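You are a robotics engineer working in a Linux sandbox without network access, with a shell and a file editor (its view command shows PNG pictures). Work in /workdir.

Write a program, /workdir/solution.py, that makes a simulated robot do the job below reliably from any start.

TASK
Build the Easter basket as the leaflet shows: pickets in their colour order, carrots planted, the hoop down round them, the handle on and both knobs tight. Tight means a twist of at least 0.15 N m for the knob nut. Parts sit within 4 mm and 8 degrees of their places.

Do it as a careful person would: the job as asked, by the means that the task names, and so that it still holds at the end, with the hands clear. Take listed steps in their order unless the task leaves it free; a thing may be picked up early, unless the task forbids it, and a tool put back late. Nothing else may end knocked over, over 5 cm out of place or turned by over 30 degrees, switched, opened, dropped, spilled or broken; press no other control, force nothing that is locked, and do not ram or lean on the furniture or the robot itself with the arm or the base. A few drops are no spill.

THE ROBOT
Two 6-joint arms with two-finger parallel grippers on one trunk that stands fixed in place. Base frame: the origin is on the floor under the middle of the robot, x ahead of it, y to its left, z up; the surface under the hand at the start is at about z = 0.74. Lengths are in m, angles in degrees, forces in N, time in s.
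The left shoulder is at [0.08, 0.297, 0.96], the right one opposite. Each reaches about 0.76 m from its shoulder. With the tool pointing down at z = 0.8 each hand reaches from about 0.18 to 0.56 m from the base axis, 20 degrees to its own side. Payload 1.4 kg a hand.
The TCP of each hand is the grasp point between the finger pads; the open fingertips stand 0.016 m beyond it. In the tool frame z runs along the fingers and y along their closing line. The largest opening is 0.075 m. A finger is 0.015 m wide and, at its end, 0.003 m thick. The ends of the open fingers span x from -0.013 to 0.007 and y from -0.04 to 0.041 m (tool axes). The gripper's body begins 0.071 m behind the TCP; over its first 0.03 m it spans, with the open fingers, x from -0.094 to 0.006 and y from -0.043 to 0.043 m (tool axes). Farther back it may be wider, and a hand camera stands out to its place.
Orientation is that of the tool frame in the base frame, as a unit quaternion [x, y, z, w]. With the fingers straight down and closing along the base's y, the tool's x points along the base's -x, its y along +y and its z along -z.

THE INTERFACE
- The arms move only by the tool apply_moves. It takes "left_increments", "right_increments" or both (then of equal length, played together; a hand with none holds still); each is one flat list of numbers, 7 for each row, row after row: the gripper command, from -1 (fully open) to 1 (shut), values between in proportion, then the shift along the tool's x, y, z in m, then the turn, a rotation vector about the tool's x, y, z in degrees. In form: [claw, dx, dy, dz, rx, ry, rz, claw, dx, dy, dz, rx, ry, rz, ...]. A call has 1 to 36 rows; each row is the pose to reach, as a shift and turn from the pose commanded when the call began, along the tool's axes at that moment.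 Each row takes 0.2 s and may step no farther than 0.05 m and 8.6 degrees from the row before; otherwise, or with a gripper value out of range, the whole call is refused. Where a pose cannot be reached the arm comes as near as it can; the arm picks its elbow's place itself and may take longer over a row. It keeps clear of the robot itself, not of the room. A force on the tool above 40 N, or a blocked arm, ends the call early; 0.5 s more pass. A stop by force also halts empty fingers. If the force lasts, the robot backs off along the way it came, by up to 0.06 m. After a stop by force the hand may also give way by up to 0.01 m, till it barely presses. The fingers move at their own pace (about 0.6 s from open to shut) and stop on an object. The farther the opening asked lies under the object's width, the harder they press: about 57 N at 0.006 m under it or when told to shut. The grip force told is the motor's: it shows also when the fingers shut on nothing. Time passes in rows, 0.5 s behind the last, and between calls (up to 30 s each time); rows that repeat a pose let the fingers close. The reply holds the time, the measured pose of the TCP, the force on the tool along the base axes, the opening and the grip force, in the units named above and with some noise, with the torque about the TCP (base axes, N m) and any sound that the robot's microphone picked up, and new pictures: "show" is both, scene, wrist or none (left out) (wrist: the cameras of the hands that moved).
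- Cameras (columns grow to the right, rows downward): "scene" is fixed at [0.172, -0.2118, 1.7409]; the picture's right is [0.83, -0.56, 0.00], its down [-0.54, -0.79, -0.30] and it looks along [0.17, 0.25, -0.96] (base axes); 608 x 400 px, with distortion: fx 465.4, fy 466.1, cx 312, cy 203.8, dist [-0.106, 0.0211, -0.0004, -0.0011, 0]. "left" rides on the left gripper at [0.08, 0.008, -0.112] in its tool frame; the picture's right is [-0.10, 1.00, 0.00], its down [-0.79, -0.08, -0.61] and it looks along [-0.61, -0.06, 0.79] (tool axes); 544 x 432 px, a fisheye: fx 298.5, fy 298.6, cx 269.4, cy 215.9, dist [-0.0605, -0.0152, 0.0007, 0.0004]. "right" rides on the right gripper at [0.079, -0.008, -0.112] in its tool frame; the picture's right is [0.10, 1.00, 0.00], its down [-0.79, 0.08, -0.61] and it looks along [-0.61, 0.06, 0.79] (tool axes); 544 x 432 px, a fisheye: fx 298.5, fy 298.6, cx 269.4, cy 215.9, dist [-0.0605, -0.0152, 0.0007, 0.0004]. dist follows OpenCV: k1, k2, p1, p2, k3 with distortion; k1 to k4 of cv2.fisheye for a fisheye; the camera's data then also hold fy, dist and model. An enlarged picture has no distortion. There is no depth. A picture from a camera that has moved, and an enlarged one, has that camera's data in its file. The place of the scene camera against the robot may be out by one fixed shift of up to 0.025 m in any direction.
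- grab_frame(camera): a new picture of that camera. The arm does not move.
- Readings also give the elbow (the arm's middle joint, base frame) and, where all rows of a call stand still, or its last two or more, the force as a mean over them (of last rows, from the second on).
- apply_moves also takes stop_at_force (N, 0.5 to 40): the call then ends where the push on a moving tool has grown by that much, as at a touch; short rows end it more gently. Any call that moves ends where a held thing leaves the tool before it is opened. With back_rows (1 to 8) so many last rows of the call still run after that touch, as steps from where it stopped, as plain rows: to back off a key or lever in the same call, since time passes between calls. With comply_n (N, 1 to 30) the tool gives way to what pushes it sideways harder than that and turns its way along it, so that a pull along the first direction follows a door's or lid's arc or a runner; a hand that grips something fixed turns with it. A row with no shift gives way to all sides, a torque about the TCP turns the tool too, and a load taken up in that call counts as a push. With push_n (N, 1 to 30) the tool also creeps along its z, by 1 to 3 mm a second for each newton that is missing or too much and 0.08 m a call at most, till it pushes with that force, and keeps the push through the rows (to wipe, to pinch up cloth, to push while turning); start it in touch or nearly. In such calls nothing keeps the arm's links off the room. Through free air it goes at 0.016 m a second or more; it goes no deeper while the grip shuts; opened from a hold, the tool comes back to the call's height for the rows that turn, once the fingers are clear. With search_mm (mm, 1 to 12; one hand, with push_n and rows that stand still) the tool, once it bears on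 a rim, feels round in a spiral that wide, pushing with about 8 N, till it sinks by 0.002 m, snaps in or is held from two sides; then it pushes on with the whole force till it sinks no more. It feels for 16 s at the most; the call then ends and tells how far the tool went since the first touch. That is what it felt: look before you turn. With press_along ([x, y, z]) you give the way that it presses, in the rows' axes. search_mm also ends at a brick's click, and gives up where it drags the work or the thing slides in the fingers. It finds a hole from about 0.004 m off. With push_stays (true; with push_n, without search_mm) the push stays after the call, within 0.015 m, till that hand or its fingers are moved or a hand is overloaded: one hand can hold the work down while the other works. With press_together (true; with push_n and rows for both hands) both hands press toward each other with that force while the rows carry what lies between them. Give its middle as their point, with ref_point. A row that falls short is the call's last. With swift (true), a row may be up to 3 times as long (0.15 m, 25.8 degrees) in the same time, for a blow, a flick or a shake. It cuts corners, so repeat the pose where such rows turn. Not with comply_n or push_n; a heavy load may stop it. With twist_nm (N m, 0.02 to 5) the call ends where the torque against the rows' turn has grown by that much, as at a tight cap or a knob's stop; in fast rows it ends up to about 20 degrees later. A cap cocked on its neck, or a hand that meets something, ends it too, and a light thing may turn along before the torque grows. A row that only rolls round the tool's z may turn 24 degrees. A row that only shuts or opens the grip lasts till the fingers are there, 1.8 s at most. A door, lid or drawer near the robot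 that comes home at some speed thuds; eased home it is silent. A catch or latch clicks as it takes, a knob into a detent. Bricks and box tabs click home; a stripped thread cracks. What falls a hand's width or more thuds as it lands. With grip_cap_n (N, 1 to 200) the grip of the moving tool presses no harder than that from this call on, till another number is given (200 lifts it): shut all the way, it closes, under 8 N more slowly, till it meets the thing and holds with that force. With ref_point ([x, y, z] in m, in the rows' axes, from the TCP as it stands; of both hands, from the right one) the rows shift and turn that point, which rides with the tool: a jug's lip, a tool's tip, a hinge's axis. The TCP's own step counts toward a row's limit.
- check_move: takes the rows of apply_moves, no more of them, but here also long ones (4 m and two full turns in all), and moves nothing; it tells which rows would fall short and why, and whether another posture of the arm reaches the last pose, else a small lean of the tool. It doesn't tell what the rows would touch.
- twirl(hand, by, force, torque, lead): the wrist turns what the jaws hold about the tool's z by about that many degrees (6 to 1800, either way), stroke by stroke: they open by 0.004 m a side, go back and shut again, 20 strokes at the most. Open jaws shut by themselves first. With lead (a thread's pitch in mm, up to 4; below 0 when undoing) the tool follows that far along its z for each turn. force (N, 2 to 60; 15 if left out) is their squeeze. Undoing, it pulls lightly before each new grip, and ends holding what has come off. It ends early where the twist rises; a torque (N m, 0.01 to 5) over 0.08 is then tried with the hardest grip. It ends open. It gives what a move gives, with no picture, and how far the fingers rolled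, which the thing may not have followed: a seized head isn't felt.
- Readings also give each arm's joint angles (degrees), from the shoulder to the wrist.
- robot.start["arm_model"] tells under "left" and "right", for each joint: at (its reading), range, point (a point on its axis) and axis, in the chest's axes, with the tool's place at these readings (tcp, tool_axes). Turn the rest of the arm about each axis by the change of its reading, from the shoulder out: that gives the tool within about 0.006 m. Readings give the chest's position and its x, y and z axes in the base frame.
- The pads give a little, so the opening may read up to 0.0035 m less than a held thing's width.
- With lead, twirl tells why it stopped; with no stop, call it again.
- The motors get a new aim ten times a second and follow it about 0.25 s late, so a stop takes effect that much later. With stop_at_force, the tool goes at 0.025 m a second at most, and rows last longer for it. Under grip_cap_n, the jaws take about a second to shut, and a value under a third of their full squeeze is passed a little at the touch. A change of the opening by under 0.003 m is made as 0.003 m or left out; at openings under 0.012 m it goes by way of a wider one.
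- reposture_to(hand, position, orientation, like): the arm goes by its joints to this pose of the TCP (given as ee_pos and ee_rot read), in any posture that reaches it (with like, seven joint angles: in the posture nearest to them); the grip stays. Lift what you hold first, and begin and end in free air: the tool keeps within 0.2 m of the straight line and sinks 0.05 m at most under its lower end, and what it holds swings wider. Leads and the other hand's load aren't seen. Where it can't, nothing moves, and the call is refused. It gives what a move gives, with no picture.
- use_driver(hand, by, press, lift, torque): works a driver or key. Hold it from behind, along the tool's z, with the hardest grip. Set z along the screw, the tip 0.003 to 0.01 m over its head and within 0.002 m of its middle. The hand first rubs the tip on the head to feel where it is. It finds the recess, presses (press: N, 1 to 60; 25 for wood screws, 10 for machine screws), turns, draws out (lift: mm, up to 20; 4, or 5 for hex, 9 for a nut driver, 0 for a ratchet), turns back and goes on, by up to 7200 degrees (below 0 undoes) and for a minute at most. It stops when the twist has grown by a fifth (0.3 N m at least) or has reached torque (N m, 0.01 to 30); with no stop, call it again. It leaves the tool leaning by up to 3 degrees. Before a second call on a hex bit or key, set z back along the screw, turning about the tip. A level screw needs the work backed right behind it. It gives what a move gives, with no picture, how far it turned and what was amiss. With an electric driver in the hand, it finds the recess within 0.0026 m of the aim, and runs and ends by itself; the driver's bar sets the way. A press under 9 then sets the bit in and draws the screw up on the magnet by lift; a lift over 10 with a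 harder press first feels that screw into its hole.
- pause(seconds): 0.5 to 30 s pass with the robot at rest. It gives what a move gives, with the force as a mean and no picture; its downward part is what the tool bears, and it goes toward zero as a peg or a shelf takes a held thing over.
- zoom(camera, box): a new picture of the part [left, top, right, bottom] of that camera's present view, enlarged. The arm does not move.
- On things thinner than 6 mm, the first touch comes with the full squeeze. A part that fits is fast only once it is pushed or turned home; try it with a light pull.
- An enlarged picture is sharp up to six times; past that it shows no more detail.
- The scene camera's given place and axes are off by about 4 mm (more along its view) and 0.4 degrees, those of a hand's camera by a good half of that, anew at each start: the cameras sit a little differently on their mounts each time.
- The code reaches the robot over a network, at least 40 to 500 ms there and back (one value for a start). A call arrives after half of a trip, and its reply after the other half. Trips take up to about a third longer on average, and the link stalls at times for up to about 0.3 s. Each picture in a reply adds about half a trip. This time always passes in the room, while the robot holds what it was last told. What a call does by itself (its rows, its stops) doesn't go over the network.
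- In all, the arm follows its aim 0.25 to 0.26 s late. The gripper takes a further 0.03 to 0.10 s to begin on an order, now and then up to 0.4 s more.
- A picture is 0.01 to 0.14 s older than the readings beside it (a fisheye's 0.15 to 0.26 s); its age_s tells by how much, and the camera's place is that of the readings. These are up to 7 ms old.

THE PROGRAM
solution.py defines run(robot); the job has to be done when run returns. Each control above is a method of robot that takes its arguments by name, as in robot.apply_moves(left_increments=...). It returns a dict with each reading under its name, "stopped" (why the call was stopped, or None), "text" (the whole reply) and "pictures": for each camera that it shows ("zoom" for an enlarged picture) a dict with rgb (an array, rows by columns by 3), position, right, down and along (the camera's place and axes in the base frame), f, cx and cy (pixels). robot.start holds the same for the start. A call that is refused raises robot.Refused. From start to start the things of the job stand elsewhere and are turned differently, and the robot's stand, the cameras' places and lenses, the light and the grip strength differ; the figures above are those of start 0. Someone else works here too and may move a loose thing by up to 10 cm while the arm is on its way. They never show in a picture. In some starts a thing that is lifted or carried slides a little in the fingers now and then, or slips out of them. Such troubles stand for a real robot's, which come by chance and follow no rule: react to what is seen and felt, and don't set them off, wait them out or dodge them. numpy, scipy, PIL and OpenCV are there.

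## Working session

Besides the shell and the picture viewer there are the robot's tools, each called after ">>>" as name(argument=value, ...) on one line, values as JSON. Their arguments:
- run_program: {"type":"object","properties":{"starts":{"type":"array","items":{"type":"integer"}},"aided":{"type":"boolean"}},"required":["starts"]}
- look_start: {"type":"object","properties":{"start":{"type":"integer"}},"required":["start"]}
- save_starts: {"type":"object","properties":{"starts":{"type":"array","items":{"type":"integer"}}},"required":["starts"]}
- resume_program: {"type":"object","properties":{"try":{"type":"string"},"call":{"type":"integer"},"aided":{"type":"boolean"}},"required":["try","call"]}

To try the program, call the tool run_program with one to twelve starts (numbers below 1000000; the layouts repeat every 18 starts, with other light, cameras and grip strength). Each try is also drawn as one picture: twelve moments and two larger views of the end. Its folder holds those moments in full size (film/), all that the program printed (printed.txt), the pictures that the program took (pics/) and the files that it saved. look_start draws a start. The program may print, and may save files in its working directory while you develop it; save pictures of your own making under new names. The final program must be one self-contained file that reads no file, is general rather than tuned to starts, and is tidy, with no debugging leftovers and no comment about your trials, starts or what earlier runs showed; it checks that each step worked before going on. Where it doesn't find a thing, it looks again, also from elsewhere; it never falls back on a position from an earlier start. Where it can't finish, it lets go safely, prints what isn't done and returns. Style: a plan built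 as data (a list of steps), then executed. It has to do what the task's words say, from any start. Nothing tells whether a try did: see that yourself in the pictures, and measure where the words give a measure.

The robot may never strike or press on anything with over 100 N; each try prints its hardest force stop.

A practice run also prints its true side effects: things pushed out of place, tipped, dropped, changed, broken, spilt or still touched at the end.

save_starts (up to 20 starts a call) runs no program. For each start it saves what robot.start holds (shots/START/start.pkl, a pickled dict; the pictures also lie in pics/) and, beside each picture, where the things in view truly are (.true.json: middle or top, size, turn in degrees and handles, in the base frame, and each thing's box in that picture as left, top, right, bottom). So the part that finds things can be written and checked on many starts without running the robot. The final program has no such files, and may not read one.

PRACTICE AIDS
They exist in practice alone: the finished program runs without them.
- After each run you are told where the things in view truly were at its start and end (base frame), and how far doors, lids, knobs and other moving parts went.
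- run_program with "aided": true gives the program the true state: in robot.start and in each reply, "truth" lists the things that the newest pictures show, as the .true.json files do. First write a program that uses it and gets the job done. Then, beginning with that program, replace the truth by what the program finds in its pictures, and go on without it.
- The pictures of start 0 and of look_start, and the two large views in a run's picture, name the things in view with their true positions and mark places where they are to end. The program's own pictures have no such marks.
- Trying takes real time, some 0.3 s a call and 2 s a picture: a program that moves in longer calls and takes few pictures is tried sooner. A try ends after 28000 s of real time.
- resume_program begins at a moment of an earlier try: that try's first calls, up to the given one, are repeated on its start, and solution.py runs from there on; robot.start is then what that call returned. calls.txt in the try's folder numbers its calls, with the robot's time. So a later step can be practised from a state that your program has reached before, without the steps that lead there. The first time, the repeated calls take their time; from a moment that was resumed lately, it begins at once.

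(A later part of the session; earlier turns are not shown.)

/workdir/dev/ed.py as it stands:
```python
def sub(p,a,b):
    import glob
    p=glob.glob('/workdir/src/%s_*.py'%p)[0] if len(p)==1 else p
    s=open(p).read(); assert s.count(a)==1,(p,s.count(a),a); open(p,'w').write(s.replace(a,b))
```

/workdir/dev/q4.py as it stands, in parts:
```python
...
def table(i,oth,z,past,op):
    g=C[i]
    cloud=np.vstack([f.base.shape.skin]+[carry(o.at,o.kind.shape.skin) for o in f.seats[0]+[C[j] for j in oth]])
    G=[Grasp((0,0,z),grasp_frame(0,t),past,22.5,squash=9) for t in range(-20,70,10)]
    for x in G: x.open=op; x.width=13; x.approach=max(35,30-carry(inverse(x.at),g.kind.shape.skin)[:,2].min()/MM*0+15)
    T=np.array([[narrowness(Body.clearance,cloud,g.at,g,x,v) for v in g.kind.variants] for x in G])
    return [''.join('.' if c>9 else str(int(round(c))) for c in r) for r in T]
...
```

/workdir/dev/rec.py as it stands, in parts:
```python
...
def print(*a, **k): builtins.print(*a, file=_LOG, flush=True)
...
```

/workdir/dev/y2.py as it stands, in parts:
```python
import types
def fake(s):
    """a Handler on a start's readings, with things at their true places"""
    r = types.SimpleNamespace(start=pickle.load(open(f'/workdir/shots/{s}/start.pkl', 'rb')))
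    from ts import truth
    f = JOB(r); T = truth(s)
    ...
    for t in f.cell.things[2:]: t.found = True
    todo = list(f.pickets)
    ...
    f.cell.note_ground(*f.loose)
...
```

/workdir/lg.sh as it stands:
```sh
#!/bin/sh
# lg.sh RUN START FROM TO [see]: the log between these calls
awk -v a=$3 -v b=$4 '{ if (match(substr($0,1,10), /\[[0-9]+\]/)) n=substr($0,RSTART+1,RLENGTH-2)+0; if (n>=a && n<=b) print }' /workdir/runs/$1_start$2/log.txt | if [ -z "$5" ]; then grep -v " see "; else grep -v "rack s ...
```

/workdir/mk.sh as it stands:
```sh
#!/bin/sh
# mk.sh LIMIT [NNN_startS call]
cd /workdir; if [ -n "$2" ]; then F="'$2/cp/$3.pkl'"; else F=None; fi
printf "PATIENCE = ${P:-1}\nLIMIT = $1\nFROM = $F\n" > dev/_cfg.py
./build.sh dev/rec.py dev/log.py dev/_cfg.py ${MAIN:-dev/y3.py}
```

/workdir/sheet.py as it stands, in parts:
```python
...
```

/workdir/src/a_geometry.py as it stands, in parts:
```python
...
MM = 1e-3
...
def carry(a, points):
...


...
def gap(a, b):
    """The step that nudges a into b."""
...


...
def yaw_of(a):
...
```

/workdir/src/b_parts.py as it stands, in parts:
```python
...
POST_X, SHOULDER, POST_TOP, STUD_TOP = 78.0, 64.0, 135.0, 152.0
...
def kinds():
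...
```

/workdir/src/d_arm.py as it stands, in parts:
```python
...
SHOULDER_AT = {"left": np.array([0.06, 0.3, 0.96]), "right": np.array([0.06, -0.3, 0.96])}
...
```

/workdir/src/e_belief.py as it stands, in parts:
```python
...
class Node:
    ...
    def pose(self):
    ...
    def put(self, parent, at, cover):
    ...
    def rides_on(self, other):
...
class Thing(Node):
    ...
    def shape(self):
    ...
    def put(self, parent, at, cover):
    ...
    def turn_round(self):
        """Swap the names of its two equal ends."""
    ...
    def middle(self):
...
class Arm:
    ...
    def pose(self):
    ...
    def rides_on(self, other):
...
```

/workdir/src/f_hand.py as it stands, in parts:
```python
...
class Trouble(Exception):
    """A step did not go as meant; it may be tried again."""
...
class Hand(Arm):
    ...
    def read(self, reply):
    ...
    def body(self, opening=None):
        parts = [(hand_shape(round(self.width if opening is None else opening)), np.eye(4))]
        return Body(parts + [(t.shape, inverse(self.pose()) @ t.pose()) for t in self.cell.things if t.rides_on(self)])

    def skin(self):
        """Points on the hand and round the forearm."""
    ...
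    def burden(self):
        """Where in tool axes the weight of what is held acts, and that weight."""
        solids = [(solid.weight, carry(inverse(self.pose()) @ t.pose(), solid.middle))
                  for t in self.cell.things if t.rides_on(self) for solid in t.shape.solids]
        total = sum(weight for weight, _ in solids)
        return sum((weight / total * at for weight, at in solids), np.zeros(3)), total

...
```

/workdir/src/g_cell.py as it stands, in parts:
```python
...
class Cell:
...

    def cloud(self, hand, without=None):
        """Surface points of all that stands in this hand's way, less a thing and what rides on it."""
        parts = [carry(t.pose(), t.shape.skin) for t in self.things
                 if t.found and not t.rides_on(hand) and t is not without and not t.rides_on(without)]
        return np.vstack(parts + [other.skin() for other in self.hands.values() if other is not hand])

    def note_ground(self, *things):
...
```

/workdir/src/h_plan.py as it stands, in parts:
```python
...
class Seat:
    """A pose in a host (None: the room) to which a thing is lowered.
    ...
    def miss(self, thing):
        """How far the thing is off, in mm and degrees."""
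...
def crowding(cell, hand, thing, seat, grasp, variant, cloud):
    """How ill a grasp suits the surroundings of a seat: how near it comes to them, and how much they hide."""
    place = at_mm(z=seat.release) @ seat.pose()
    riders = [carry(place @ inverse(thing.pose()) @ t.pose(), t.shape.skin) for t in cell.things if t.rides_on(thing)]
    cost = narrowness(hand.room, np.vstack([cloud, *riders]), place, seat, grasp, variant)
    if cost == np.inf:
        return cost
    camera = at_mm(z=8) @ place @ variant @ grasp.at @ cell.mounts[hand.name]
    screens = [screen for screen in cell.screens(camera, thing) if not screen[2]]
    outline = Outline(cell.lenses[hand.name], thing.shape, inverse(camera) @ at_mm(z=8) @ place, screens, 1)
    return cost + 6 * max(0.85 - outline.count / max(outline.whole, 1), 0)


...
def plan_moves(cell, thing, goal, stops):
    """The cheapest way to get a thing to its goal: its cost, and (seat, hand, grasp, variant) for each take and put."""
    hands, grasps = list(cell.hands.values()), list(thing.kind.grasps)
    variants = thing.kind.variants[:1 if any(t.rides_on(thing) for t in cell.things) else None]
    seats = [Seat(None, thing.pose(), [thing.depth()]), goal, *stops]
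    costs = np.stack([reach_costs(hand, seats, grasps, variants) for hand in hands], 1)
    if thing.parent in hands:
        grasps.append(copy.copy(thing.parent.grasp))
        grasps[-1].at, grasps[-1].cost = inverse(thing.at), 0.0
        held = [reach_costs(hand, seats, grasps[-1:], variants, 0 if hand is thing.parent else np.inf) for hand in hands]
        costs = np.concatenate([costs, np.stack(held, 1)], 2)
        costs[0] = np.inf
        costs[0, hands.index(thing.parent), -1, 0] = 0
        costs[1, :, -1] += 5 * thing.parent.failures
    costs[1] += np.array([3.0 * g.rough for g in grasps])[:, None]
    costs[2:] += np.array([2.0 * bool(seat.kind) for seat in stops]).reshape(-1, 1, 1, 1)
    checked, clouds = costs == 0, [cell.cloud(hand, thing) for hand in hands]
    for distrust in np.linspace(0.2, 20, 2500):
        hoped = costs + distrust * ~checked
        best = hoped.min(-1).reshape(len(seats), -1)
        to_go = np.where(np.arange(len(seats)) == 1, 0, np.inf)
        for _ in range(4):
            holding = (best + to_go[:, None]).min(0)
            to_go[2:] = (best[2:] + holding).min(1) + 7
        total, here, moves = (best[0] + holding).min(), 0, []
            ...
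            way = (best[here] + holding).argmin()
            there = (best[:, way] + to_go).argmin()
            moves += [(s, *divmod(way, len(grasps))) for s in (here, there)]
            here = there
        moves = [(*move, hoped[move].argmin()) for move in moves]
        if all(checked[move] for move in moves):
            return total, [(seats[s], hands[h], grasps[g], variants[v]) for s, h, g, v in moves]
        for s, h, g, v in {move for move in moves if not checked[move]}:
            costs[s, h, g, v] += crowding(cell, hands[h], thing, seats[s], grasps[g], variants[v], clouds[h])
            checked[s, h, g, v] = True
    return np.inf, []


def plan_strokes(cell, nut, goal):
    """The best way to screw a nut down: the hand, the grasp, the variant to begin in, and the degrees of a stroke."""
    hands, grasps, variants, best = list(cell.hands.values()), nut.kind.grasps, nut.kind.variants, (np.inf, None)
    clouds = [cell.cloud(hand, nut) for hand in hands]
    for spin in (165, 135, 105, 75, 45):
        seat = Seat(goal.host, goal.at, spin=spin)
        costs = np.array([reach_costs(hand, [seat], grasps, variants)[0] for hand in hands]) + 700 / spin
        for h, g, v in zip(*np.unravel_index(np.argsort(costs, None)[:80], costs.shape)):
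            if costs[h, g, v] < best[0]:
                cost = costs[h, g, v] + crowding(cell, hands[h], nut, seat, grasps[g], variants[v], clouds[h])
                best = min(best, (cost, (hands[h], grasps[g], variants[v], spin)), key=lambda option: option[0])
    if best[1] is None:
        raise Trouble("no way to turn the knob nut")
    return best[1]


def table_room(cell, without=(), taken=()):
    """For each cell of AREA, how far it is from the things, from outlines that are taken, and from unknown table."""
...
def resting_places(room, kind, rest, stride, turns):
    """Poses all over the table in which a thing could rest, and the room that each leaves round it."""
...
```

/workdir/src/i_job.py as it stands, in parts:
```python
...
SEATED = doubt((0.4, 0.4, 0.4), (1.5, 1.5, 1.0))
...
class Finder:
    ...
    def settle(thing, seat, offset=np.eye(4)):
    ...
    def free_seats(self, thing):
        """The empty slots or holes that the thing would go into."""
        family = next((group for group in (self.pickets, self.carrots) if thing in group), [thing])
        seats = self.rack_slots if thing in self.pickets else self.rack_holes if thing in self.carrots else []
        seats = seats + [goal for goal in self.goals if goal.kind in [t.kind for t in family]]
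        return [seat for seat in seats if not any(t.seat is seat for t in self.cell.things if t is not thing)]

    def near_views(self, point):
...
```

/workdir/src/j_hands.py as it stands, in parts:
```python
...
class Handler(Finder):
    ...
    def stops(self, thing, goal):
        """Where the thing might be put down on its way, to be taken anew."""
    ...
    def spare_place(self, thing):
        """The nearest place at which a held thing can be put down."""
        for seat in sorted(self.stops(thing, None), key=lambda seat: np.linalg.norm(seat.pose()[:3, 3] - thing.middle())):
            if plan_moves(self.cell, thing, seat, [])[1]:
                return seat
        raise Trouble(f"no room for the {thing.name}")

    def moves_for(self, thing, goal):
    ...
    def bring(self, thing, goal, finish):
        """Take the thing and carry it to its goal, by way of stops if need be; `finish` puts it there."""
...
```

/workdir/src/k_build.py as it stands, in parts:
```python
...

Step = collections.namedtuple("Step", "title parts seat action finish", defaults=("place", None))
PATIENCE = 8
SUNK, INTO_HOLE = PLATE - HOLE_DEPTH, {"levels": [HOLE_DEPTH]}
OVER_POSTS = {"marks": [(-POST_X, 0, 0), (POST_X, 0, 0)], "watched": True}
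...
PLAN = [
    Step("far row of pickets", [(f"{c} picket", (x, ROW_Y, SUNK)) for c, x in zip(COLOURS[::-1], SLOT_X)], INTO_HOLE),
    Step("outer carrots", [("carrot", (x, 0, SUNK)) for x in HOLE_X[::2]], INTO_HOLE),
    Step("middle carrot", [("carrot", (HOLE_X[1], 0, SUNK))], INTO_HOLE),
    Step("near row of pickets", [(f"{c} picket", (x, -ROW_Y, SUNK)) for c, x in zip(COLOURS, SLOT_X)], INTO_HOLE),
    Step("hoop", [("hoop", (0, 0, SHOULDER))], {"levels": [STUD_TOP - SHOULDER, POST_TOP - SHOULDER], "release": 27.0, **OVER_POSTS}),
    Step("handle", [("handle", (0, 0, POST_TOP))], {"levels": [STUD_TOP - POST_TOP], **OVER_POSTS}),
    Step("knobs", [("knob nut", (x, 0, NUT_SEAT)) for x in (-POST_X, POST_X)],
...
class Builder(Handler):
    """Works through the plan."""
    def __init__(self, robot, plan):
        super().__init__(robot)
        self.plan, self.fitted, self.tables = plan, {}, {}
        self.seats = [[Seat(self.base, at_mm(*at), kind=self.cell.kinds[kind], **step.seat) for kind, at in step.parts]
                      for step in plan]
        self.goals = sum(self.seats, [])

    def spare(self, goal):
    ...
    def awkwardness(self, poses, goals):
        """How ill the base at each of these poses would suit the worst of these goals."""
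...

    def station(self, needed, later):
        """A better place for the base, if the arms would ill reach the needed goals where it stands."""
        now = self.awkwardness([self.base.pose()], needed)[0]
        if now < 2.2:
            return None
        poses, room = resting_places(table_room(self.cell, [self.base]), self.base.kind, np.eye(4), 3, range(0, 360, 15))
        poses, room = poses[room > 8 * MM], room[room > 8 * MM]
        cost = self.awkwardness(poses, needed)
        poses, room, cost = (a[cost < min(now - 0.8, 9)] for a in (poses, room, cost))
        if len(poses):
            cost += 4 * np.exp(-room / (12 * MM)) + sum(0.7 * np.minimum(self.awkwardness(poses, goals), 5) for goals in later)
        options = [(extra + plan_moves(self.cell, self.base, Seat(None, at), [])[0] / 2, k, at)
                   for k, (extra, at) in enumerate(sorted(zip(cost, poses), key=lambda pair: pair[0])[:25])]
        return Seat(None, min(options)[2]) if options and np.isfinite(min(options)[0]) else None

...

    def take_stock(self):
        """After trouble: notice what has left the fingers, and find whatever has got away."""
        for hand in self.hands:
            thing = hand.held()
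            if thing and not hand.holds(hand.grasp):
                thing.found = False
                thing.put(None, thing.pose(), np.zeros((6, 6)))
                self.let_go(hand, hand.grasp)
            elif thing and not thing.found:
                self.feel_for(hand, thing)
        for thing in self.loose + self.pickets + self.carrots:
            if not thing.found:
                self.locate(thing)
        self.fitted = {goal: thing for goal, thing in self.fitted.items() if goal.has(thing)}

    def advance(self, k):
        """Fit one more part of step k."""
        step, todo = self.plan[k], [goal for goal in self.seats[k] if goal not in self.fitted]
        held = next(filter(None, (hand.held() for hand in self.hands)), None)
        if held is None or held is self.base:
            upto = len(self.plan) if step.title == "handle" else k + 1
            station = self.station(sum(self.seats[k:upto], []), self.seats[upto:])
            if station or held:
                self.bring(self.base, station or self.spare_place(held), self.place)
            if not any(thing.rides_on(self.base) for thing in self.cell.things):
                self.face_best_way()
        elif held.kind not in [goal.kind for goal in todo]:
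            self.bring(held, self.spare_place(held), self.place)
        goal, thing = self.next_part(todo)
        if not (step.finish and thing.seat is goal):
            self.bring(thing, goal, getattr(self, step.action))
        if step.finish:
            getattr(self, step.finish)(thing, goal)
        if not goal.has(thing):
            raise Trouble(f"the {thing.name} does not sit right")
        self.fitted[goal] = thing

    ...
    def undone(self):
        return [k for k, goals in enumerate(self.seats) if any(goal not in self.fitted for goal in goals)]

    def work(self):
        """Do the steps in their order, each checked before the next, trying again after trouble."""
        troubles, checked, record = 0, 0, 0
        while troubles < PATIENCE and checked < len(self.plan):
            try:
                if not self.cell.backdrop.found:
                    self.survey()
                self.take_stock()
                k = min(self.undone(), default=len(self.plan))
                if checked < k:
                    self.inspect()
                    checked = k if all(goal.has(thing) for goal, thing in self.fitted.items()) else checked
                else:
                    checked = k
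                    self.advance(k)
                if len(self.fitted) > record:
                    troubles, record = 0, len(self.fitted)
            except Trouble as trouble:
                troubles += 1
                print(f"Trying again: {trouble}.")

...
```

```bash
cd /workdir && python3 - <<'EOF'
import sys; sys.path.insert(0,'dev')
from ed import sub
sub('g', '''    def cloud(self, hand, without=None):
        """Surface points of all that stands in this hand's way, less a thing and what rides on it."""
        parts = [carry(t.pose(), t.shape.skin) for t in self.things
                 if t.found and not t.rides_on(hand) and t is not without and not t.rides_on(without)]
        return np.vstack(parts + [other.skin() for other in self.hands.values() if other is not hand])
''', '''    def scenery(self, without):
        """Surface points of all things, less one and what rides on it."""
        return np.vstack([carry(t.pose(), t.shape.skin) for t in self.things
                          if t.found and t is not without and not t.rides_on(without)])

    def cloud(self, hand):
        """Surface points of all that stands in this hand's way."""
        return np.vstack([self.scenery(hand)] + [other.skin() for other in self.hands.values() if other is not hand])
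''')
sub('h', "checked, clouds = costs == 0, [cell.cloud(hand, thing) for hand in hands]", "checked, cloud = costs == 0, cell.scenery(thing)")
sub('h', "seats[s], grasps[g], variants[v], clouds[h])", "seats[s], grasps[g], variants[v], cloud)")
sub('h', "    clouds = [cell.cloud(hand, nut) for hand in hands]\n", "    cloud = cell.scenery(nut)\n")
sub('h', "nut, seat, grasps[g], variants[v], clouds[h])", "nut, seat, grasps[g], variants[v], cloud)")
sub('h', "variants[:1 if any(t.rides_on(thing) for t in cell.things) else None]", "variants[:1 if cell.riders(thing) else None]")
sub('h', "t.shape.skin) for t in cell.things if t.rides_on(thing)]", "t.shape.skin) for t in cell.riders(thing)]")
sub('g', '''    def scenery(self''', '''    def riders(self, node):
        return [thing for thing in self.things if thing.rides_on(node)]

    def scenery(self''')
sub('f', "t.pose()) for t in self.cell.things if t.rides_on(self)])", "t.pose()) for t in self.cell.riders(self)])")
sub('f', "for t in self.cell.things if t.rides_on(self) for solid", "for t in self.cell.riders(self) for solid")
s=open('src/k_build.py').read()
a=s.index('    def station'); b=s.index('    def take_stock')
s=s[:a]+'''    def rehearse(self, at, steps):
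        """By how much the rest of these steps would be harder than easy, were the base at that pose."""
        trial = copy.deepcopy(self, {id(x): x for x in (self.cell.robot, self.tables, *self.cell.kinds.values())})
        trial.base.put(None, at, SEATED)
        excess = 0.0
        for k in steps:
            while trial.todo(k):
                cost, goal, thing = trial.next_part(trial.todo(k))
                trial.settle(thing, goal)
                trial.fitted[goal], excess = thing, excess + np.clip(cost - 3, 0, 30)
        return excess

    def station(self, k):
        """The pose in which the base suits step k best, with an eye to the later steps and to the bother of moving it."""
        base, steps = self.base, range(k, len(self.plan) if self.plan[k].last_move else k + 1)

        def rough_costs(poses):
            costs = np.minimum(self.awkwardness(poses, sum(self.seats[k:steps.stop], [])), 20)
            order = np.argsort(costs)[:250]
            later = [np.minimum(self.awkwardness(poses[order], goals), 7) for goals in self.seats[steps.stop:]]
            return order, costs[order] + 0.6 * sum(later)

        stays = base.pose() @ base.kind.variants[:1 if self.cell.riders(base) else 2]
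        options = [(cost + self.rehearse(stays[i], steps), stays[i]) for i, cost in zip(*rough_costs(stays)) if not base.parent]
        poses, room = resting_places(table_room(self.cell, [base]), base.kind, np.eye(4), 3, range(0, 360, 15))
        poses, room, tried = poses[room > 8 * MM], room[room > 8 * MM], []
        order, costs = rough_costs(poses) if len(poses) else ([], 0)
        for cost, i in sorted(zip(costs + 4 * np.exp(-room[order] / (12 * MM)) + BOTHER, order)):
            best = min((option[0] for option in options), default=np.inf)
            if cost < best and len(tried) < 10 and all(abs(gap(at, poses[i]) * (1, 1, 0, 0, 0, 0.1)).max() > 0.02 for at in tried):
                cost += plan_moves(self.cell, base, Seat(None, poses[i]), [])[0] / 2
                if cost < best:
                    tried.append(poses[i])
                    options.append((cost + self.rehearse(poses[i], steps), poses[i]))
        if not options:
            raise Trouble("no room for the base")
        return min(options, key=lambda option: option[0])[1]

    def set_up(self, k):
        """Put the base where it suits step k."""
        seat = Seat(None, self.station(k))
        if np.abs(seat.miss(self.base)).max() > 0.1:
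            self.bring(self.base, seat, self.place)
        if self.base.pose()[:3, 0] @ seat.at[:3, 0] < 0:
            self.base.turn_round()
        self.ready_for = k

    def todo(self, k):
        return [goal for goal in self.seats[k] if goal not in self.fitted]

    def next_part(self, goals):
        """The cost, the goal and the part: what is begun first, else the farthest goal, so that no neighbour hides it."""
        pairs = [(goal, thing) for goal in goals for thing in self.spare(goal)]
        pairs = ([(goal, thing) for goal, thing in pairs if thing.parent in self.hands and not self.occupant(goal)]
                 or [(goal, thing) for goal, thing in pairs if thing.seat is goal]
                 or [(goal, thing) for goal, thing in pairs if thing.seat in self.goals] or pairs)
        last = max((goal for goal, _ in pairs), key=lambda g: np.linalg.norm(g.pose()[:3, 3] - SHOULDER_AT["left"]))
        return min(((self.moves_for(thing, goal)[0], goal, thing) for goal, thing in pairs if goal is last), key=lambda part: part[0])

'''+s[b:]
a=s.index('    def advance'); b=s.index('        if not (step.finish and thing.seat is goal)')
s=s[:a]+'''    def advance(self, k):
        """Fit one more part of step k."""
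        step, kinds_due = self.plan[k], [goal.kind for goal in self.todo(k) if not self.occupant(goal)]
        held = [hand.held() for hand in self.hands if hand.held()]
        strays = [t for t in self.cell.things if t.seat in self.goals and t not in self.fitted.values()]
        for thing in held + strays:
            if thing is not self.base and thing.kind not in kinds_due and not (thing.seat in self.todo(k) and thing.seat.kind is thing.kind):
                self.bring(thing, self.spare_place(thing), self.place)
        if self.ready_for != k and not any(hand.held() not in (None, self.base) for hand in self.hands):
            self.set_up(k)
        cost, goal, thing = self.next_part(self.todo(k))
        if cost == np.inf and thing.parent in self.hands:
            self.bring(thing, self.spare_place(thing), self.place)
            raise Trouble(f"the {thing.name} cannot be brought with the base as it stands")
'''+s[b:]
s=s.replace('''"title parts seat action finish", defaults=("place", None))''','''"title parts seat action finish last_move", defaults=("place", None, False))''')
s=s.replace('''{"levels": [STUD_TOP - POST_TOP], **OVER_POSTS}),''','''{"levels": [STUD_TOP - POST_TOP], **OVER_POSTS}, last_move=True),''')
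s=s.replace('PATIENCE = 8\n','PATIENCE, BOTHER = 8, 2.0\n')
s=s.replace('self.plan, self.fitted, self.tables = plan, {}, {}','self.plan, self.fitted, self.tables, self.ready_for = plan, {}, {}, None')
s=s.replace('''                troubles += 1
''','''                troubles, self.ready_for = troubles + 1, None
''')
s=s.replace('''        return [k for k, goals in enumerate(self.seats) if any(goal not in self.fitted for goal in goals)]''','''        return [k for k in range(len(self.plan)) if self.todo(k)]''')
open('src/k_build.py','w').write(s)
sub('i', '''        return [seat for seat in seats if not any(t.seat is seat for t in self.cell.things if t is not thing)]
''', '''        return [seat for seat in seats if self.occupant(seat) in (None, thing)]

    def occupant(self, seat):
        return next((thing for thing in self.cell.things if thing.seat is seat), None)
''')
sub('j', '''        for seat in sorted(self.stops(thing, None), key=lambda seat: np.linalg.norm(seat.pose()[:3, 3] - thing.middle())):
            if plan_moves(self.cell, thing, seat, [])[1]:
''', '''        seats = [seat for seat in self.stops(thing, None) if seat not in self.goals]
        for seat in sorted(seats, key=lambda seat: np.linalg.norm(seat.pose()[:3, 3] - thing.middle()) - bool(seat.host)):
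            if plan_moves(self.cell, thing, seat, [])[1]:
''')
sub('j', '''        """The nearest place at which a held thing can be put down."""''','''        """Where a thing can be put aside: in its rack, or else nearby on the table."""''')
EOF
cat > dev/t6.py <<'EOF'
from dv import *
exec(open('dev/y2.py').read()); JOB=lambda r:Builder(r,PLAN)
for s in map(int,sys.argv[1:]):
    f=fake(s); t=time.time(); out=[]
    for k,(step,goals) in enumerate(zip(PLAN,f.seats)):
        st=Seat(None,f.station(k)) if k<6 else Seat(None,f.base.at)
        if np.abs(st.miss(f.base)).max()>0.1:
            c,m=f.moves_for(f.base,st); out.append('[B %s%.1f %.2f %.2f %.0f]'%(m[0][1].name[0],c,*st.at[:2,3],yaw_of(st.at)))
        f.base.at=st.at
        while todo:=f.todo(k):
            c,g,th=f.next_part(todo); c,m=f.moves_for(th,g)
            out.append(''.join(x[1].name[0].upper() if x[2].rough else x[1].name[0] for x in m[::2])+'%.0f'%c); f.settle(th,g); f.fitted[g]=th
            if k==6: out[-1]+='/%d'%plan_strokes(f.cell,th,g)[3]
        out.append('|')
    print(s,' '.join(out),'%.0fs'%(time.time()-t),flush=True)
EOF
(timeout 570 python3 dev/t6.py 0 1 2 3 4 5 6 7 8 > /tmp/a.txt 2>&1 &) ; timeout 570 python3 dev/t6.py 9 10 11 12 13 14 15 16 17; sleep 5; cat /tmp/a.txt
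```

```text
9 [B l2.0 0.48 0.01 90] L9 l1 l1 Ll10 | l3 l2 | l7 | Ll14 l6 l3 Ll14 | r4 | [B r1.4 0.50 -0.18 120] r3 | r3/135 r2/165 | 76s
10 [B l1.7 0.49 0.02 90] L10 l1 l1 Ll10 | l3 l2 | l7 | [B l11.6 0.50 0.02 -120] L10 l3 L5 l5 | r4 | [B r1.6 0.50 -0.17 -90] r4 | r1/165 r4/135 | 68s
11 [B l1.4 0.40 0.02 -120] l1 l2 l1 l2 | l2 l2 | r4 | l3 l1 l2 l6 | r3 | r2 | r2/165 r4/165 | 26s
12 [B r1.0 0.40 -0.11 90] l2 l1 l1 l1 | r2 r2 | r6 | l4 r4 l2 l5 | r2 | [B r1.1 0.43 -0.21 -90] r0 | r0/165 r1/165 | 47s
13 [B l1.1 0.47 0.15 90] l1 l1 l1 l1 | l2 l2 | l6 | l1 l1 l1 l1 | l2 | L12 | l4/135 l4/165 | 81s
14 [B l1.0 0.41 -0.00 -75] l1 l1 l1 l1 | r2 l2 | r4 | l1 l1 l1 l1 | r2 | r2 | r4/165 rl13/165 | 104s
15 [B l0.7 0.38 -0.04 135] l2 l1 l1 l1 | r2 l2 | l6 | l2 l2 l1 l1 | r2 | r1 | r1/165 r1/165 | 41s
16 [B l2.5 0.48 -0.06 0] l5 l4 l1 l7 | [B r0.6 0.42 -0.16 60] r2 r3 | r8 | [B r1.0 0.42 -0.15 -105] L9 l2 l2 Ll12 | r2 | [B r0.7 0.43 -0.18 -105] r3 | r0/165 r3/165 | 88s
0 [B l1.9 0.44 -0.00 105] l1 l1 l1 l1 | r2 l2 | l6 | l3 l2 l1 l1 | r3 | [B r0.9 0.41 -0.17 75] r0 | r0/165 r2/165 | 41s
1 [B r0.4 0.38 -0.08 90] l1 l1 l1 l1 | r2 l2 | r6 | l2 l4 l1 l1 | r2 | [B r0.7 0.40 -0.23 75] r0 | r0/165 r1/165 | 56s
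2 l2 l1 l1 l1 | [B r1.0 0.36 -0.05 105] l4 l5 | [B r0.5 0.36 -0.12 -135] r5 | [B r0.5 0.35 -0.06 105] l2 l2 l1 l1 | r2 | [B r1.1 0.36 -0.21 -90] R6 | r0/165 r2/165 | 119s
3 [B r1.1 0.37 -0.06 90] l1 l1 l1 l1 | r2 r2 | r6 | l2 l3 l1 l1 | r2 | L9 | r0/165 r4/165 | 70s
4 [B l1.5 0.52 0.10 90] l5 l1 l1 l4 | l3 l2 | l7 | [B l1.4 0.54 0.15 180] Ll10 l1 l1 Ll9 | l5 | [B l2.0 0.43 -0.15 90] r3 | r0/165 r5/165 | 68s
5 l1 l1 l1 l1 | r3 l2 | [B r1.3 0.37 0.02 -90] r3 | l1 l1 l1 l1 | r2 | R8 | r0/165 l2/165 | 56s
6 [B r2.5 0.49 -0.02 -15] l2 l3 l1 l1 | l3 r2 | r4 | [B l1.8 0.49 -0.02 -90] L8 l1 l1 l9 | r4 | [B r1.3 0.47 -0.23 -75] r0 | r1/165 r1/165 | 49s
7 [B l1.1 0.41 0.02 -105] l1 l2 l1 l1 | r2 l2 | r4 | l1 l1 l1 l1 | r3 | l1 | r0/165 l3/165 | 29s
8 [B r1.4 0.46 0.02 90] l1 l1 l1 l1 | l2 l2 | l6 | l6 l3 l2 l3 | r4 | l5 | r2/135 l1/165 | 33s
```

```bash
cd /workdir && sed -i 's|cost += plan_moves(self.cell, base, Seat(None, poses\[i\]), \[\])\[0\] / 2|cost += plan_moves(self.cell, base, Seat(None, poses[i]), [])[0]|; s/PATIENCE, BOTHER = 8, 2.0/PATIENCE, BOTHER = 8, 1.5/' src/k_build.py && P=2 ./mk.sh 99 && python3 -c "exec(open('solution.py').read())" && rm -f log.txt
```

```text
(no output)
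```

>>> run_program(starts=[54,57,63,67])

```text
start 54: the program ran to its end; ended at 586 s after 321 calls; force stops 0; side effects: none; picture: runs/041_start54/film.png
truly, at the start (base frame, m): basket base middle [0.502, -0.021, 0.816], turned 167.0 degrees; pink picket middle [0.472, 0.298, 0.791], turned -92.0 degrees; yellow picket middle [0.426, 0.248, 0.791], turned -92.0 degrees; blue picket middle [0.384, 0.301, 0.791], turned -92.0 degrees; lilac picket middle [0.516, 0.297, 0.791], turned -92.0 degrees; lilac picket middle [0.47, 0.246, 0.791], turned -92.0 degrees; blue picket middle [0.428, 0.3, 0.791], turned -92.0 degrees; yellow picket middle [0.382, 0.249, 0.791], turned -92.0 degrees; pink picket middle [0.514, 0.245, 0.791], turned -92.0 degrees; felt carrot middle [0.264, 0.226, 0.798], turned -96.0 degrees; felt carrot middle [0.258, 0.171, 0.798], turned -96.0 degrees; felt carrot middle [0.253, 0.115, 0.798], turned -96.0 degrees; basket hoop middle [0.487, -0.214, 0.747], turned -142.0 degrees; basket handle middle [0.332, -0.064, 0.757], turned 73.0 degrees; knob nut middle [0.299, -0.285, 0.752], turned -61.0 degrees; knob nut middle [0.382, 0.107, 0.752], turned 103.0 degrees
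truly, at the end (base frame, m): basket base middle [0.467, 0.092, 0.816], turned -105.0 degrees; pink picket middle [0.44, 0.148, 0.792], turned 75.0 degrees; yellow picket middle [0.428, 0.119, 0.791], turned -105.0 degrees; blue picket middle [0.513, 0.096, 0.791], turned 75.0 degrees; lilac picket middle [0.523, 0.125, 0.791], turned 75.0 degrees; lilac picket middle [0.414, 0.058, 0.791], turned -105.0 degrees; blue picket middle [0.42, 0.089, 0.791], turned -105.0 degrees; yellow picket middle [0.507, 0.065, 0.791], turned 75.0 degrees; pink picket middle [0.497, 0.036, 0.791], turned -105.0 degrees; felt carrot middle [0.467, 0.091, 0.798], turned 59.0 degrees; felt carrot middle [0.478, 0.13, 0.798], turned 165.0 degrees; felt carrot middle [0.456, 0.053, 0.798], turned -72.0 degrees; basket hoop middle [0.468, 0.092, 0.844], turned -105.0 degrees; basket handle middle [0.332, -0.064, 0.757], turned 73.0 degrees; knob nut middle [0.299, -0.285, 0.752], turned -61.0 degrees; knob nut middle [0.382, 0.107, 0.752], turned 103.0 degrees
fitted 11 calls 321 real 617 busy 498

start 57: the program ran to its end; ended at 1456 s after 757 calls; force stops 0; side effects: none; picture: runs/041_start57/film.png
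truly, at the start (base frame, m): basket base middle [0.428, -0.063, 0.816], turned -88.0 degrees; pink picket middle [0.467, 0.14, 0.791], turned -99.0 degrees; yellow picket middle [0.415, 0.095, 0.791], turned -99.0 degrees; blue picket middle [0.38, 0.153, 0.791], turned -99.0 degrees; lilac picket middle [0.51, 0.133, 0.791], turned -99.0 degrees; lilac picket middle [0.459, 0.089, 0.791], turned -99.0 degrees; blue picket middle [0.423, 0.147, 0.791], turned -99.0 degrees; yellow picket middle [0.372, 0.102, 0.791], turned -99.0 degrees; pink picket middle [0.502, 0.082, 0.791], turned -99.0 degrees; felt carrot middle [0.262, 0.07, 0.798], turned -95.0 degrees; felt carrot middle [0.258, 0.015, 0.798], turned -95.0 degrees; felt carrot middle [0.253, -0.041, 0.798], turned -95.0 degrees; basket hoop middle [0.461, -0.304, 0.747], turned 125.0 degrees; basket handle middle [0.208, 0.219, 0.757], turned -89.0 degrees; knob nut middle [0.529, -0.163, 0.752], turned -40.0 degrees; knob nut middle [0.226, -0.172, 0.752], turned 103.0 degrees
truly, at the end (base frame, m): basket base middle [0.364, -0.122, 0.816], turned 29.0 degrees; pink picket middle [0.344, -0.183, 0.791], turned 29.0 degrees; yellow picket middle [0.358, -0.079, 0.791], turned -151.0 degrees; blue picket middle [0.398, -0.153, 0.791], turned 29.0 degrees; lilac picket middle [0.425, -0.138, 0.791], turned 29.0 degrees; lilac picket middle [0.302, -0.107, 0.791], turned 29.0 degrees; blue picket middle [0.331, -0.094, 0.791], turned -151.0 degrees; yellow picket middle [0.371, -0.168, 0.791], turned 29.0 degrees; pink picket middle [0.384, -0.063, 0.791], turned -151.0 degrees; felt carrot middle [0.328, -0.141, 0.798], turned 42.0 degrees; felt carrot middle [0.399, -0.103, 0.798], turned 104.0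 degrees; felt carrot middle [0.364, -0.123, 0.798], turned -138.0 degrees; basket hoop middle [0.364, -0.123, 0.811], turned -151.0 degrees; basket handle middle [0.364, -0.121, 0.892], turned 29.0 degrees; knob nut middle [0.432, -0.085, 0.894], turned 81.0 degrees; knob nut middle [0.295, -0.16, 0.894], turned 134.0 degrees
fitted 15 calls 757 real 2110 busy 1402

start 63: the program ran to its end; ended at 324 s after 170 calls; force stops 1, the hardest at 40 N; side effects: none; picture: runs/041_start63/film.png
truly, at the start (base frame, m): basket base middle [0.551, 0.002, 0.816], turned 164.0 degrees; pink picket middle [0.594, 0.229, 0.791], turned -93.0 degrees; yellow picket middle [0.547, 0.179, 0.791], turned -93.0 degrees; blue picket middle [0.506, 0.234, 0.791], turned -93.0 degrees; lilac picket middle [0.638, 0.227, 0.791], turned -93.0 degrees; lilac picket middle [0.591, 0.177, 0.791], turned -93.0 degrees; blue picket middle [0.55, 0.231, 0.791], turned -93.0 degrees; yellow picket middle [0.503, 0.182, 0.791], turned -93.0 degrees; pink picket middle [0.635, 0.175, 0.791], turned -93.0 degrees; felt carrot middle [0.386, 0.233, 0.798], turned -105.0 degrees; felt carrot middle [0.372, 0.179, 0.798], turned -105.0 degrees; felt carrot middle [0.358, 0.124, 0.798], turned -105.0 degrees; basket hoop middle [0.586, -0.237, 0.747], turned 77.0 degrees; basket handle middle [0.385, -0.017, 0.757], turned -96.0 degrees; knob nut middle [0.412, -0.232, 0.752], turned 147.0 degrees; knob nut middle [0.294, -0.177, 0.752], turned -81.0 degrees
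truly, at the end (base frame, m): basket base middle [0.494, 0.028, 0.816], turned 90.0 degrees; pink picket middle [0.593, 0.228, 0.791], turned -93.0 degrees; yellow picket middle [0.547, 0.178, 0.791], turned -93.0 degrees; blue picket middle [0.451, 0.013, 0.791], turned -90.0 degrees; lilac picket middle [0.637, 0.226, 0.791], turned -93.0 degrees; lilac picket middle [0.451, -0.018, 0.791], turned -90.0 degrees; blue picket middle [0.547, 0.017, 0.786], turned -92.0 degrees; yellow picket middle [0.451, 0.044, 0.791], turned 90.0 degrees; pink picket middle [0.535, 0.013, 0.791], turned -90.0 degrees; felt carrot middle [0.386, 0.233, 0.798], turned -105.0 degrees; felt carrot middle [0.372, 0.179, 0.798], turned -105.0 degrees; felt carrot middle [0.358, 0.124, 0.798], turned -105.0 degrees; basket hoop middle [0.586, -0.237, 0.747], turned 77.0 degrees; basket handle middle [0.385, -0.017, 0.757], turned -96.0 degrees; knob nut middle [0.412, -0.232, 0.752], turned 147.0 degrees; knob nut middle [0.294, -0.177, 0.752], turned -81.0 degrees
fitted 3 calls 170 real 325 busy 260

start 67: the program ran to its end; ended at 624 s after 330 calls; force stops 0; side effects: none; picture: runs/041_start67/film.png
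truly, at the start (base frame, m): basket base middle [0.513, 0.085, 0.816], turned 90.0 degrees; pink picket middle [0.422, 0.348, 0.791], turned -80.0 degrees; yellow picket middle [0.388, 0.289, 0.791], turned -80.0 degrees; blue picket middle [0.336, 0.333, 0.791], turned -80.0 degrees; lilac picket middle [0.466, 0.355, 0.791], turned -80.0 degrees; lilac picket middle [0.431, 0.296, 0.791], turned -80.0 degrees; blue picket middle [0.379, 0.34, 0.791], turned -80.0 degrees; yellow picket middle [0.345, 0.281, 0.791], turned -80.0 degrees; pink picket middle [0.475, 0.304, 0.791], turned -80.0 degrees; felt carrot middle [0.266, 0.338, 0.798], turned -102.0 degrees; felt carrot middle [0.255, 0.283, 0.798], turned -102.0 degrees; felt carrot middle [0.243, 0.228, 0.798], turned -102.0 degrees; basket hoop middle [0.302, -0.022, 0.747], turned 81.0 degrees; basket handle middle [0.191, -0.047, 0.757], turned -83.0 degrees; knob nut middle [0.376, 0.152, 0.752], turned 85.0 degrees; knob nut middle [0.417, -0.166, 0.752], turned -143.0 degrees
truly, at the end (base frame, m): basket base middle [0.473, 0.136, 0.816], turned 74.0 degrees; pink picket middle [0.501, 0.08, 0.791], turned 74.0 degrees; yellow picket middle [0.51, 0.109, 0.791], turned 74.0 degrees; blue picket middle [0.518, 0.139, 0.791], turned -106.0 degrees; lilac picket middle [0.416, 0.105, 0.791], turned 74.0 degrees; lilac picket middle [0.527, 0.169, 0.791], turned -106.0 degrees; blue picket middle [0.425, 0.134, 0.791], turned -106.0 degrees; yellow picket middle [0.435, 0.164, 0.791], turned -106.0 degrees; pink picket middle [0.447, 0.193, 0.791], turned -106.0 degrees; felt carrot middle [0.462, 0.098, 0.798], turned -16.0 degrees; felt carrot middle [0.484, 0.175, 0.798], turned 119.0 degrees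; felt carrot middle [0.473, 0.135, 0.798], turned 148.0 degrees; basket hoop middle [0.473, 0.136, 0.839], turned 74.0 degrees; basket handle middle [0.191, -0.047, 0.757], turned -83.0 degrees; knob nut middle [0.376, 0.152, 0.752], turned 85.0 degrees; knob nut middle [0.417, -0.166, 0.752], turned -143.0 degrees
fitted 11 calls 330 real 639 busy 527
```

```bash
cd /workdir; ./tr.sh 041; ./lg.sh 041 54 285 321; echo; ./lg.sh 041 67 300 330 | tail -22
```

```text
041_start54: l:base >stop l:lila+ l:blue+ l:yell+ l:pink+ l:carr+ l:carr+ l:carr+ l:pink b1+ l:yell+ l:blue+ l:lila+ r:hoop !!314(the hoop is not where it was.) LOC !!321(no way to bring the hoop.) | calls 321
041_start57: l:lila b1+ l:blue b1+ l:yell+ l:pink+ r:carr+ l:carr+ r:carr+ r:base >stop l:lila+ l:blue+ l:yell+ l:pink+ r:hoop+ r:base >stop l:hand* !!355(the base is not where it was.) LOC r:hand+ r:knob !!424(the base is not where it was.) LOC Tr+ r:knob Tr+ | calls 757
041_start63: l:base >stop l:lila*+ l:blue+ l:yell b2+ l:pink* >stop l:pink* r:pink !!158(the fingers missed the pink picket.) r:pink !!168(the right arm stopped: stopped in row 2 (right hand): the force on) | calls 170
041_start67: l:base >stop l:pink+ l:yell+ l:blue b1+ l:lila b1+ l:carr+ l:carr+ r:carr b3+ l:lila+ l:blue+ l:yell+ l:pink+ l:hoop !!323(the hoop is not where it was.) LOC !!330(no way to bring the hoop.) | calls 330
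[285] t525 l travel [0.319 0.122 1.005] err [1. 1.1 1.2 0. -0.2 -0.3] F [2.8 -0.6 1.5] w 74.9 0.1
 worst [0.8 1. 2.4 4.8 0.7]
CHECKPOINT 287 fitted 11 real 544
== TAKE right hoop tilt 30 [0.491 -0.217 0.739]
[288] t533 l travel [0.25 0.45 1.] err [1. -0.3 -0.3 -0.1 0.3 0.3] F [-1.4 -2.5 -1.2] w 74.9 0.1
[289] t536 r travel [0.441 -0.194 0.789] err [-0.1 0.6 -0.7 -0.3 -0.1 -0.7] F [-1.5 0.4 1.3] w 18.6 0.0
[291] t538 r glide z34.4 err [0.7 -0.7 0.5 0.2 0.1 0.1] F [-5.5 -0.9 1.] w 18.6 0.0
[293] t540 r glide z18.8 err [-0.6 -2.1 -0.7 0.1 0.2 0.2] F [-0.6 -1.3 -0.1] w 18.6 0.2
[295] t542 r glide z18.8 err [0.8 -2. 0.2 0. 0.2 0.1] F [0. -0.4 -2.2] w 18.6 0.1
[296] t543 r grip 0 F [0.2 -0.5 -0.1] w 3.8 56.7
[297] t545 r glide z33.1 err [-0.3 0.2 -1. -0. 0.2 -0.] F [0.2 0.6 -1.9] w 3.8 57.0
== LOWER right hoop base [0.469 0.09 0.805]
[299] t551 r travel [0.42 0.094 0.928] err [2.7 -0.8 2.8 0.3 -0.3 -0.2] F [1.7 0.8 -0.4] w 3.8 56.6
[301] t555 l travel [0.334 0.214 0.997] err [0.7 1.4 1. 0.1 0. -0.4] F [1.1 1.5 2.1] w 74.9 0.1
[302] t556 r glide z184.9 err [1.6 -0.1 2.5 0.2 -0.3 0.1] F [3.3 3.7 -0.2] w 3.8 57.0
[305] t559 r glide z163.7 err [1.7 0.4 3.2 -0.1 -0.4 0.1] F [0.6 -1.2 1.7] w 3.8 56.9
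[306] t560 r glide z167.7 err [0.5 -0.6 0.8 -0.3 -0.1 0.1] F [-4. -3.1 -2.6] w 3.8 57.1
[309] t563 r glide z146.7 err [0.6 -0.2 1.2 -0.3 -0.3 0.1] F [1.5 0.3 0.8] w 3.8 57.1
[310] t567 r glide z110.7 err [1.2 1.2 5.7 -0.1 -0.4 0.1] F [1.8 0.7 5.5] w 3.8 56.6
 miss [1.6 -0.8 32.6 0.5 0.]
[312] t569 r grip 18 F [1. -0.3 -0.4] w 19.0 0.0
[313] t571 r glide z146.7 err [0.5 0.3 -1.3 0. 0.2 0.2] F [3.6 3.7 -1.3] w 19.0 0.0
Trying again: the hoop is not where it was.
== LOCATE hoop [0.469 0.091 0.812]
[316] t574 r glide z180.8 err [0.4 -0.6 -3. -0. 0.3 0.2] F [-0.7 -1.2 -2.5] w 19.0 0.1
[317] t576 r glide z213.9 err [0.4 -0.5 -2.1 -0.1 0. 0.2] F [-3.9 -3.4 -1.4] w 19.0 0.1
[319] t580 l travel [0.25 0.45 1.] err [1.7 -0.7 -0.6 0.1 -0. 0.5] F [-1.4 -0.5 -2.1] w 74.9 0.1
[320] t585 r travel [0.25 -0.45 1.] err [0.1 0.6 0.7 -0.1 0.2 -0.3] F [2.3 -1. -0.2] w 19.0 0.0
 found at [0.478 0.096 0.817] lean 6
CHECKPOINT 321 fitted 11 real 602
Trying again: no way to bring the hoop.

[318] t596 l glide z146.6 err [1.1 0.2 0.1 -0.2 -0. -0.] F [0.2 -0.1 1.3] w 4.0 49.8
 [319] apply_moves None stops so far: 1
[319] t601 l glide z110.6 err [0.8 -0.7 3.9 -0.5 -0.2 0.1] F [-0.9 2.1 5.4] w 4.0 50.3
 miss [0.8 1.1 31.3 0.5 -0.1]
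 [320] apply_moves None stops so far: 1
 [321] apply_moves None stops so far: 1
[321] t603 l grip 18 F [-1. 1.3 0.1] w 19.0 0.0
 [322] apply_moves None stops so far: 1
[322] t605 l glide z150.3 err [-0. -0.1 -1.5 0.1 -0. 0.1] F [-0.3 -0.7 -1.1] w 19.0 0.1
Trying again: the hoop is not where it was.
== LOCATE hoop [0.457 0.14 0.812]
 [324] apply_moves None stops so far: 1
[324] t608 l glide z182.4 err [-0.4 0.2 0.2 -0.1 -0. -0.] F [0.8 -1.3 -1.5] w 19.0 0.1
 [325] apply_moves None stops so far: 1
[325] t609 l glide z216.3 err [0.1 0.1 -0.4 0.2 0. 0.] F [-1. 0.2 -2.4] w 19.0 0.1
 [328] apply_moves None stops so far: 1
[328] t619 l travel [0.25 0.45 1.] err [-2. -1.9 -0.9 -0. 0.6 0.3] F [1.7 -0.4 -0.8] w 19.0 0.1
 [329] apply_moves None stops so far: 1
[329] t623 r travel [0.25 -0.45 1.] err [-3. 1.3 -4.4 0.6 0.1 -0.1] F [-0.5 2.2 -1.7] w 74.9 0.1
 found at [0.463 0.143 0.817] lean 5
CHECKPOINT 330 fitted 11 real 622
Trying again: no way to bring the hoop.
```

```bash
cd /workdir && ls runs/041_start54/film runs/041_start54/ov | tail -22 | tr '\n' ' '; python3 sheet.py v/a.png 3 0.75 runs/041_start54/ov/308.jpg runs/041_start54/ov/314.jpg runs/041_start54/ov/318.jpg runs/041_start67/ov/317.jpg runs/041_start67/ov/323.jpg runs/041_start67/ov/326.jpg
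```

```text
266.jpg 269.jpg 272.jpg 274.jpg 280.jpg 282.jpg 283.jpg 286.jpg 287.jpg 290.jpg 292.jpg 294.jpg 298.jpg 300.jpg 303.jpg 304.jpg 307.jpg 308.jpg 314.jpg 315.jpg 318.jpg 321.jpg 
```

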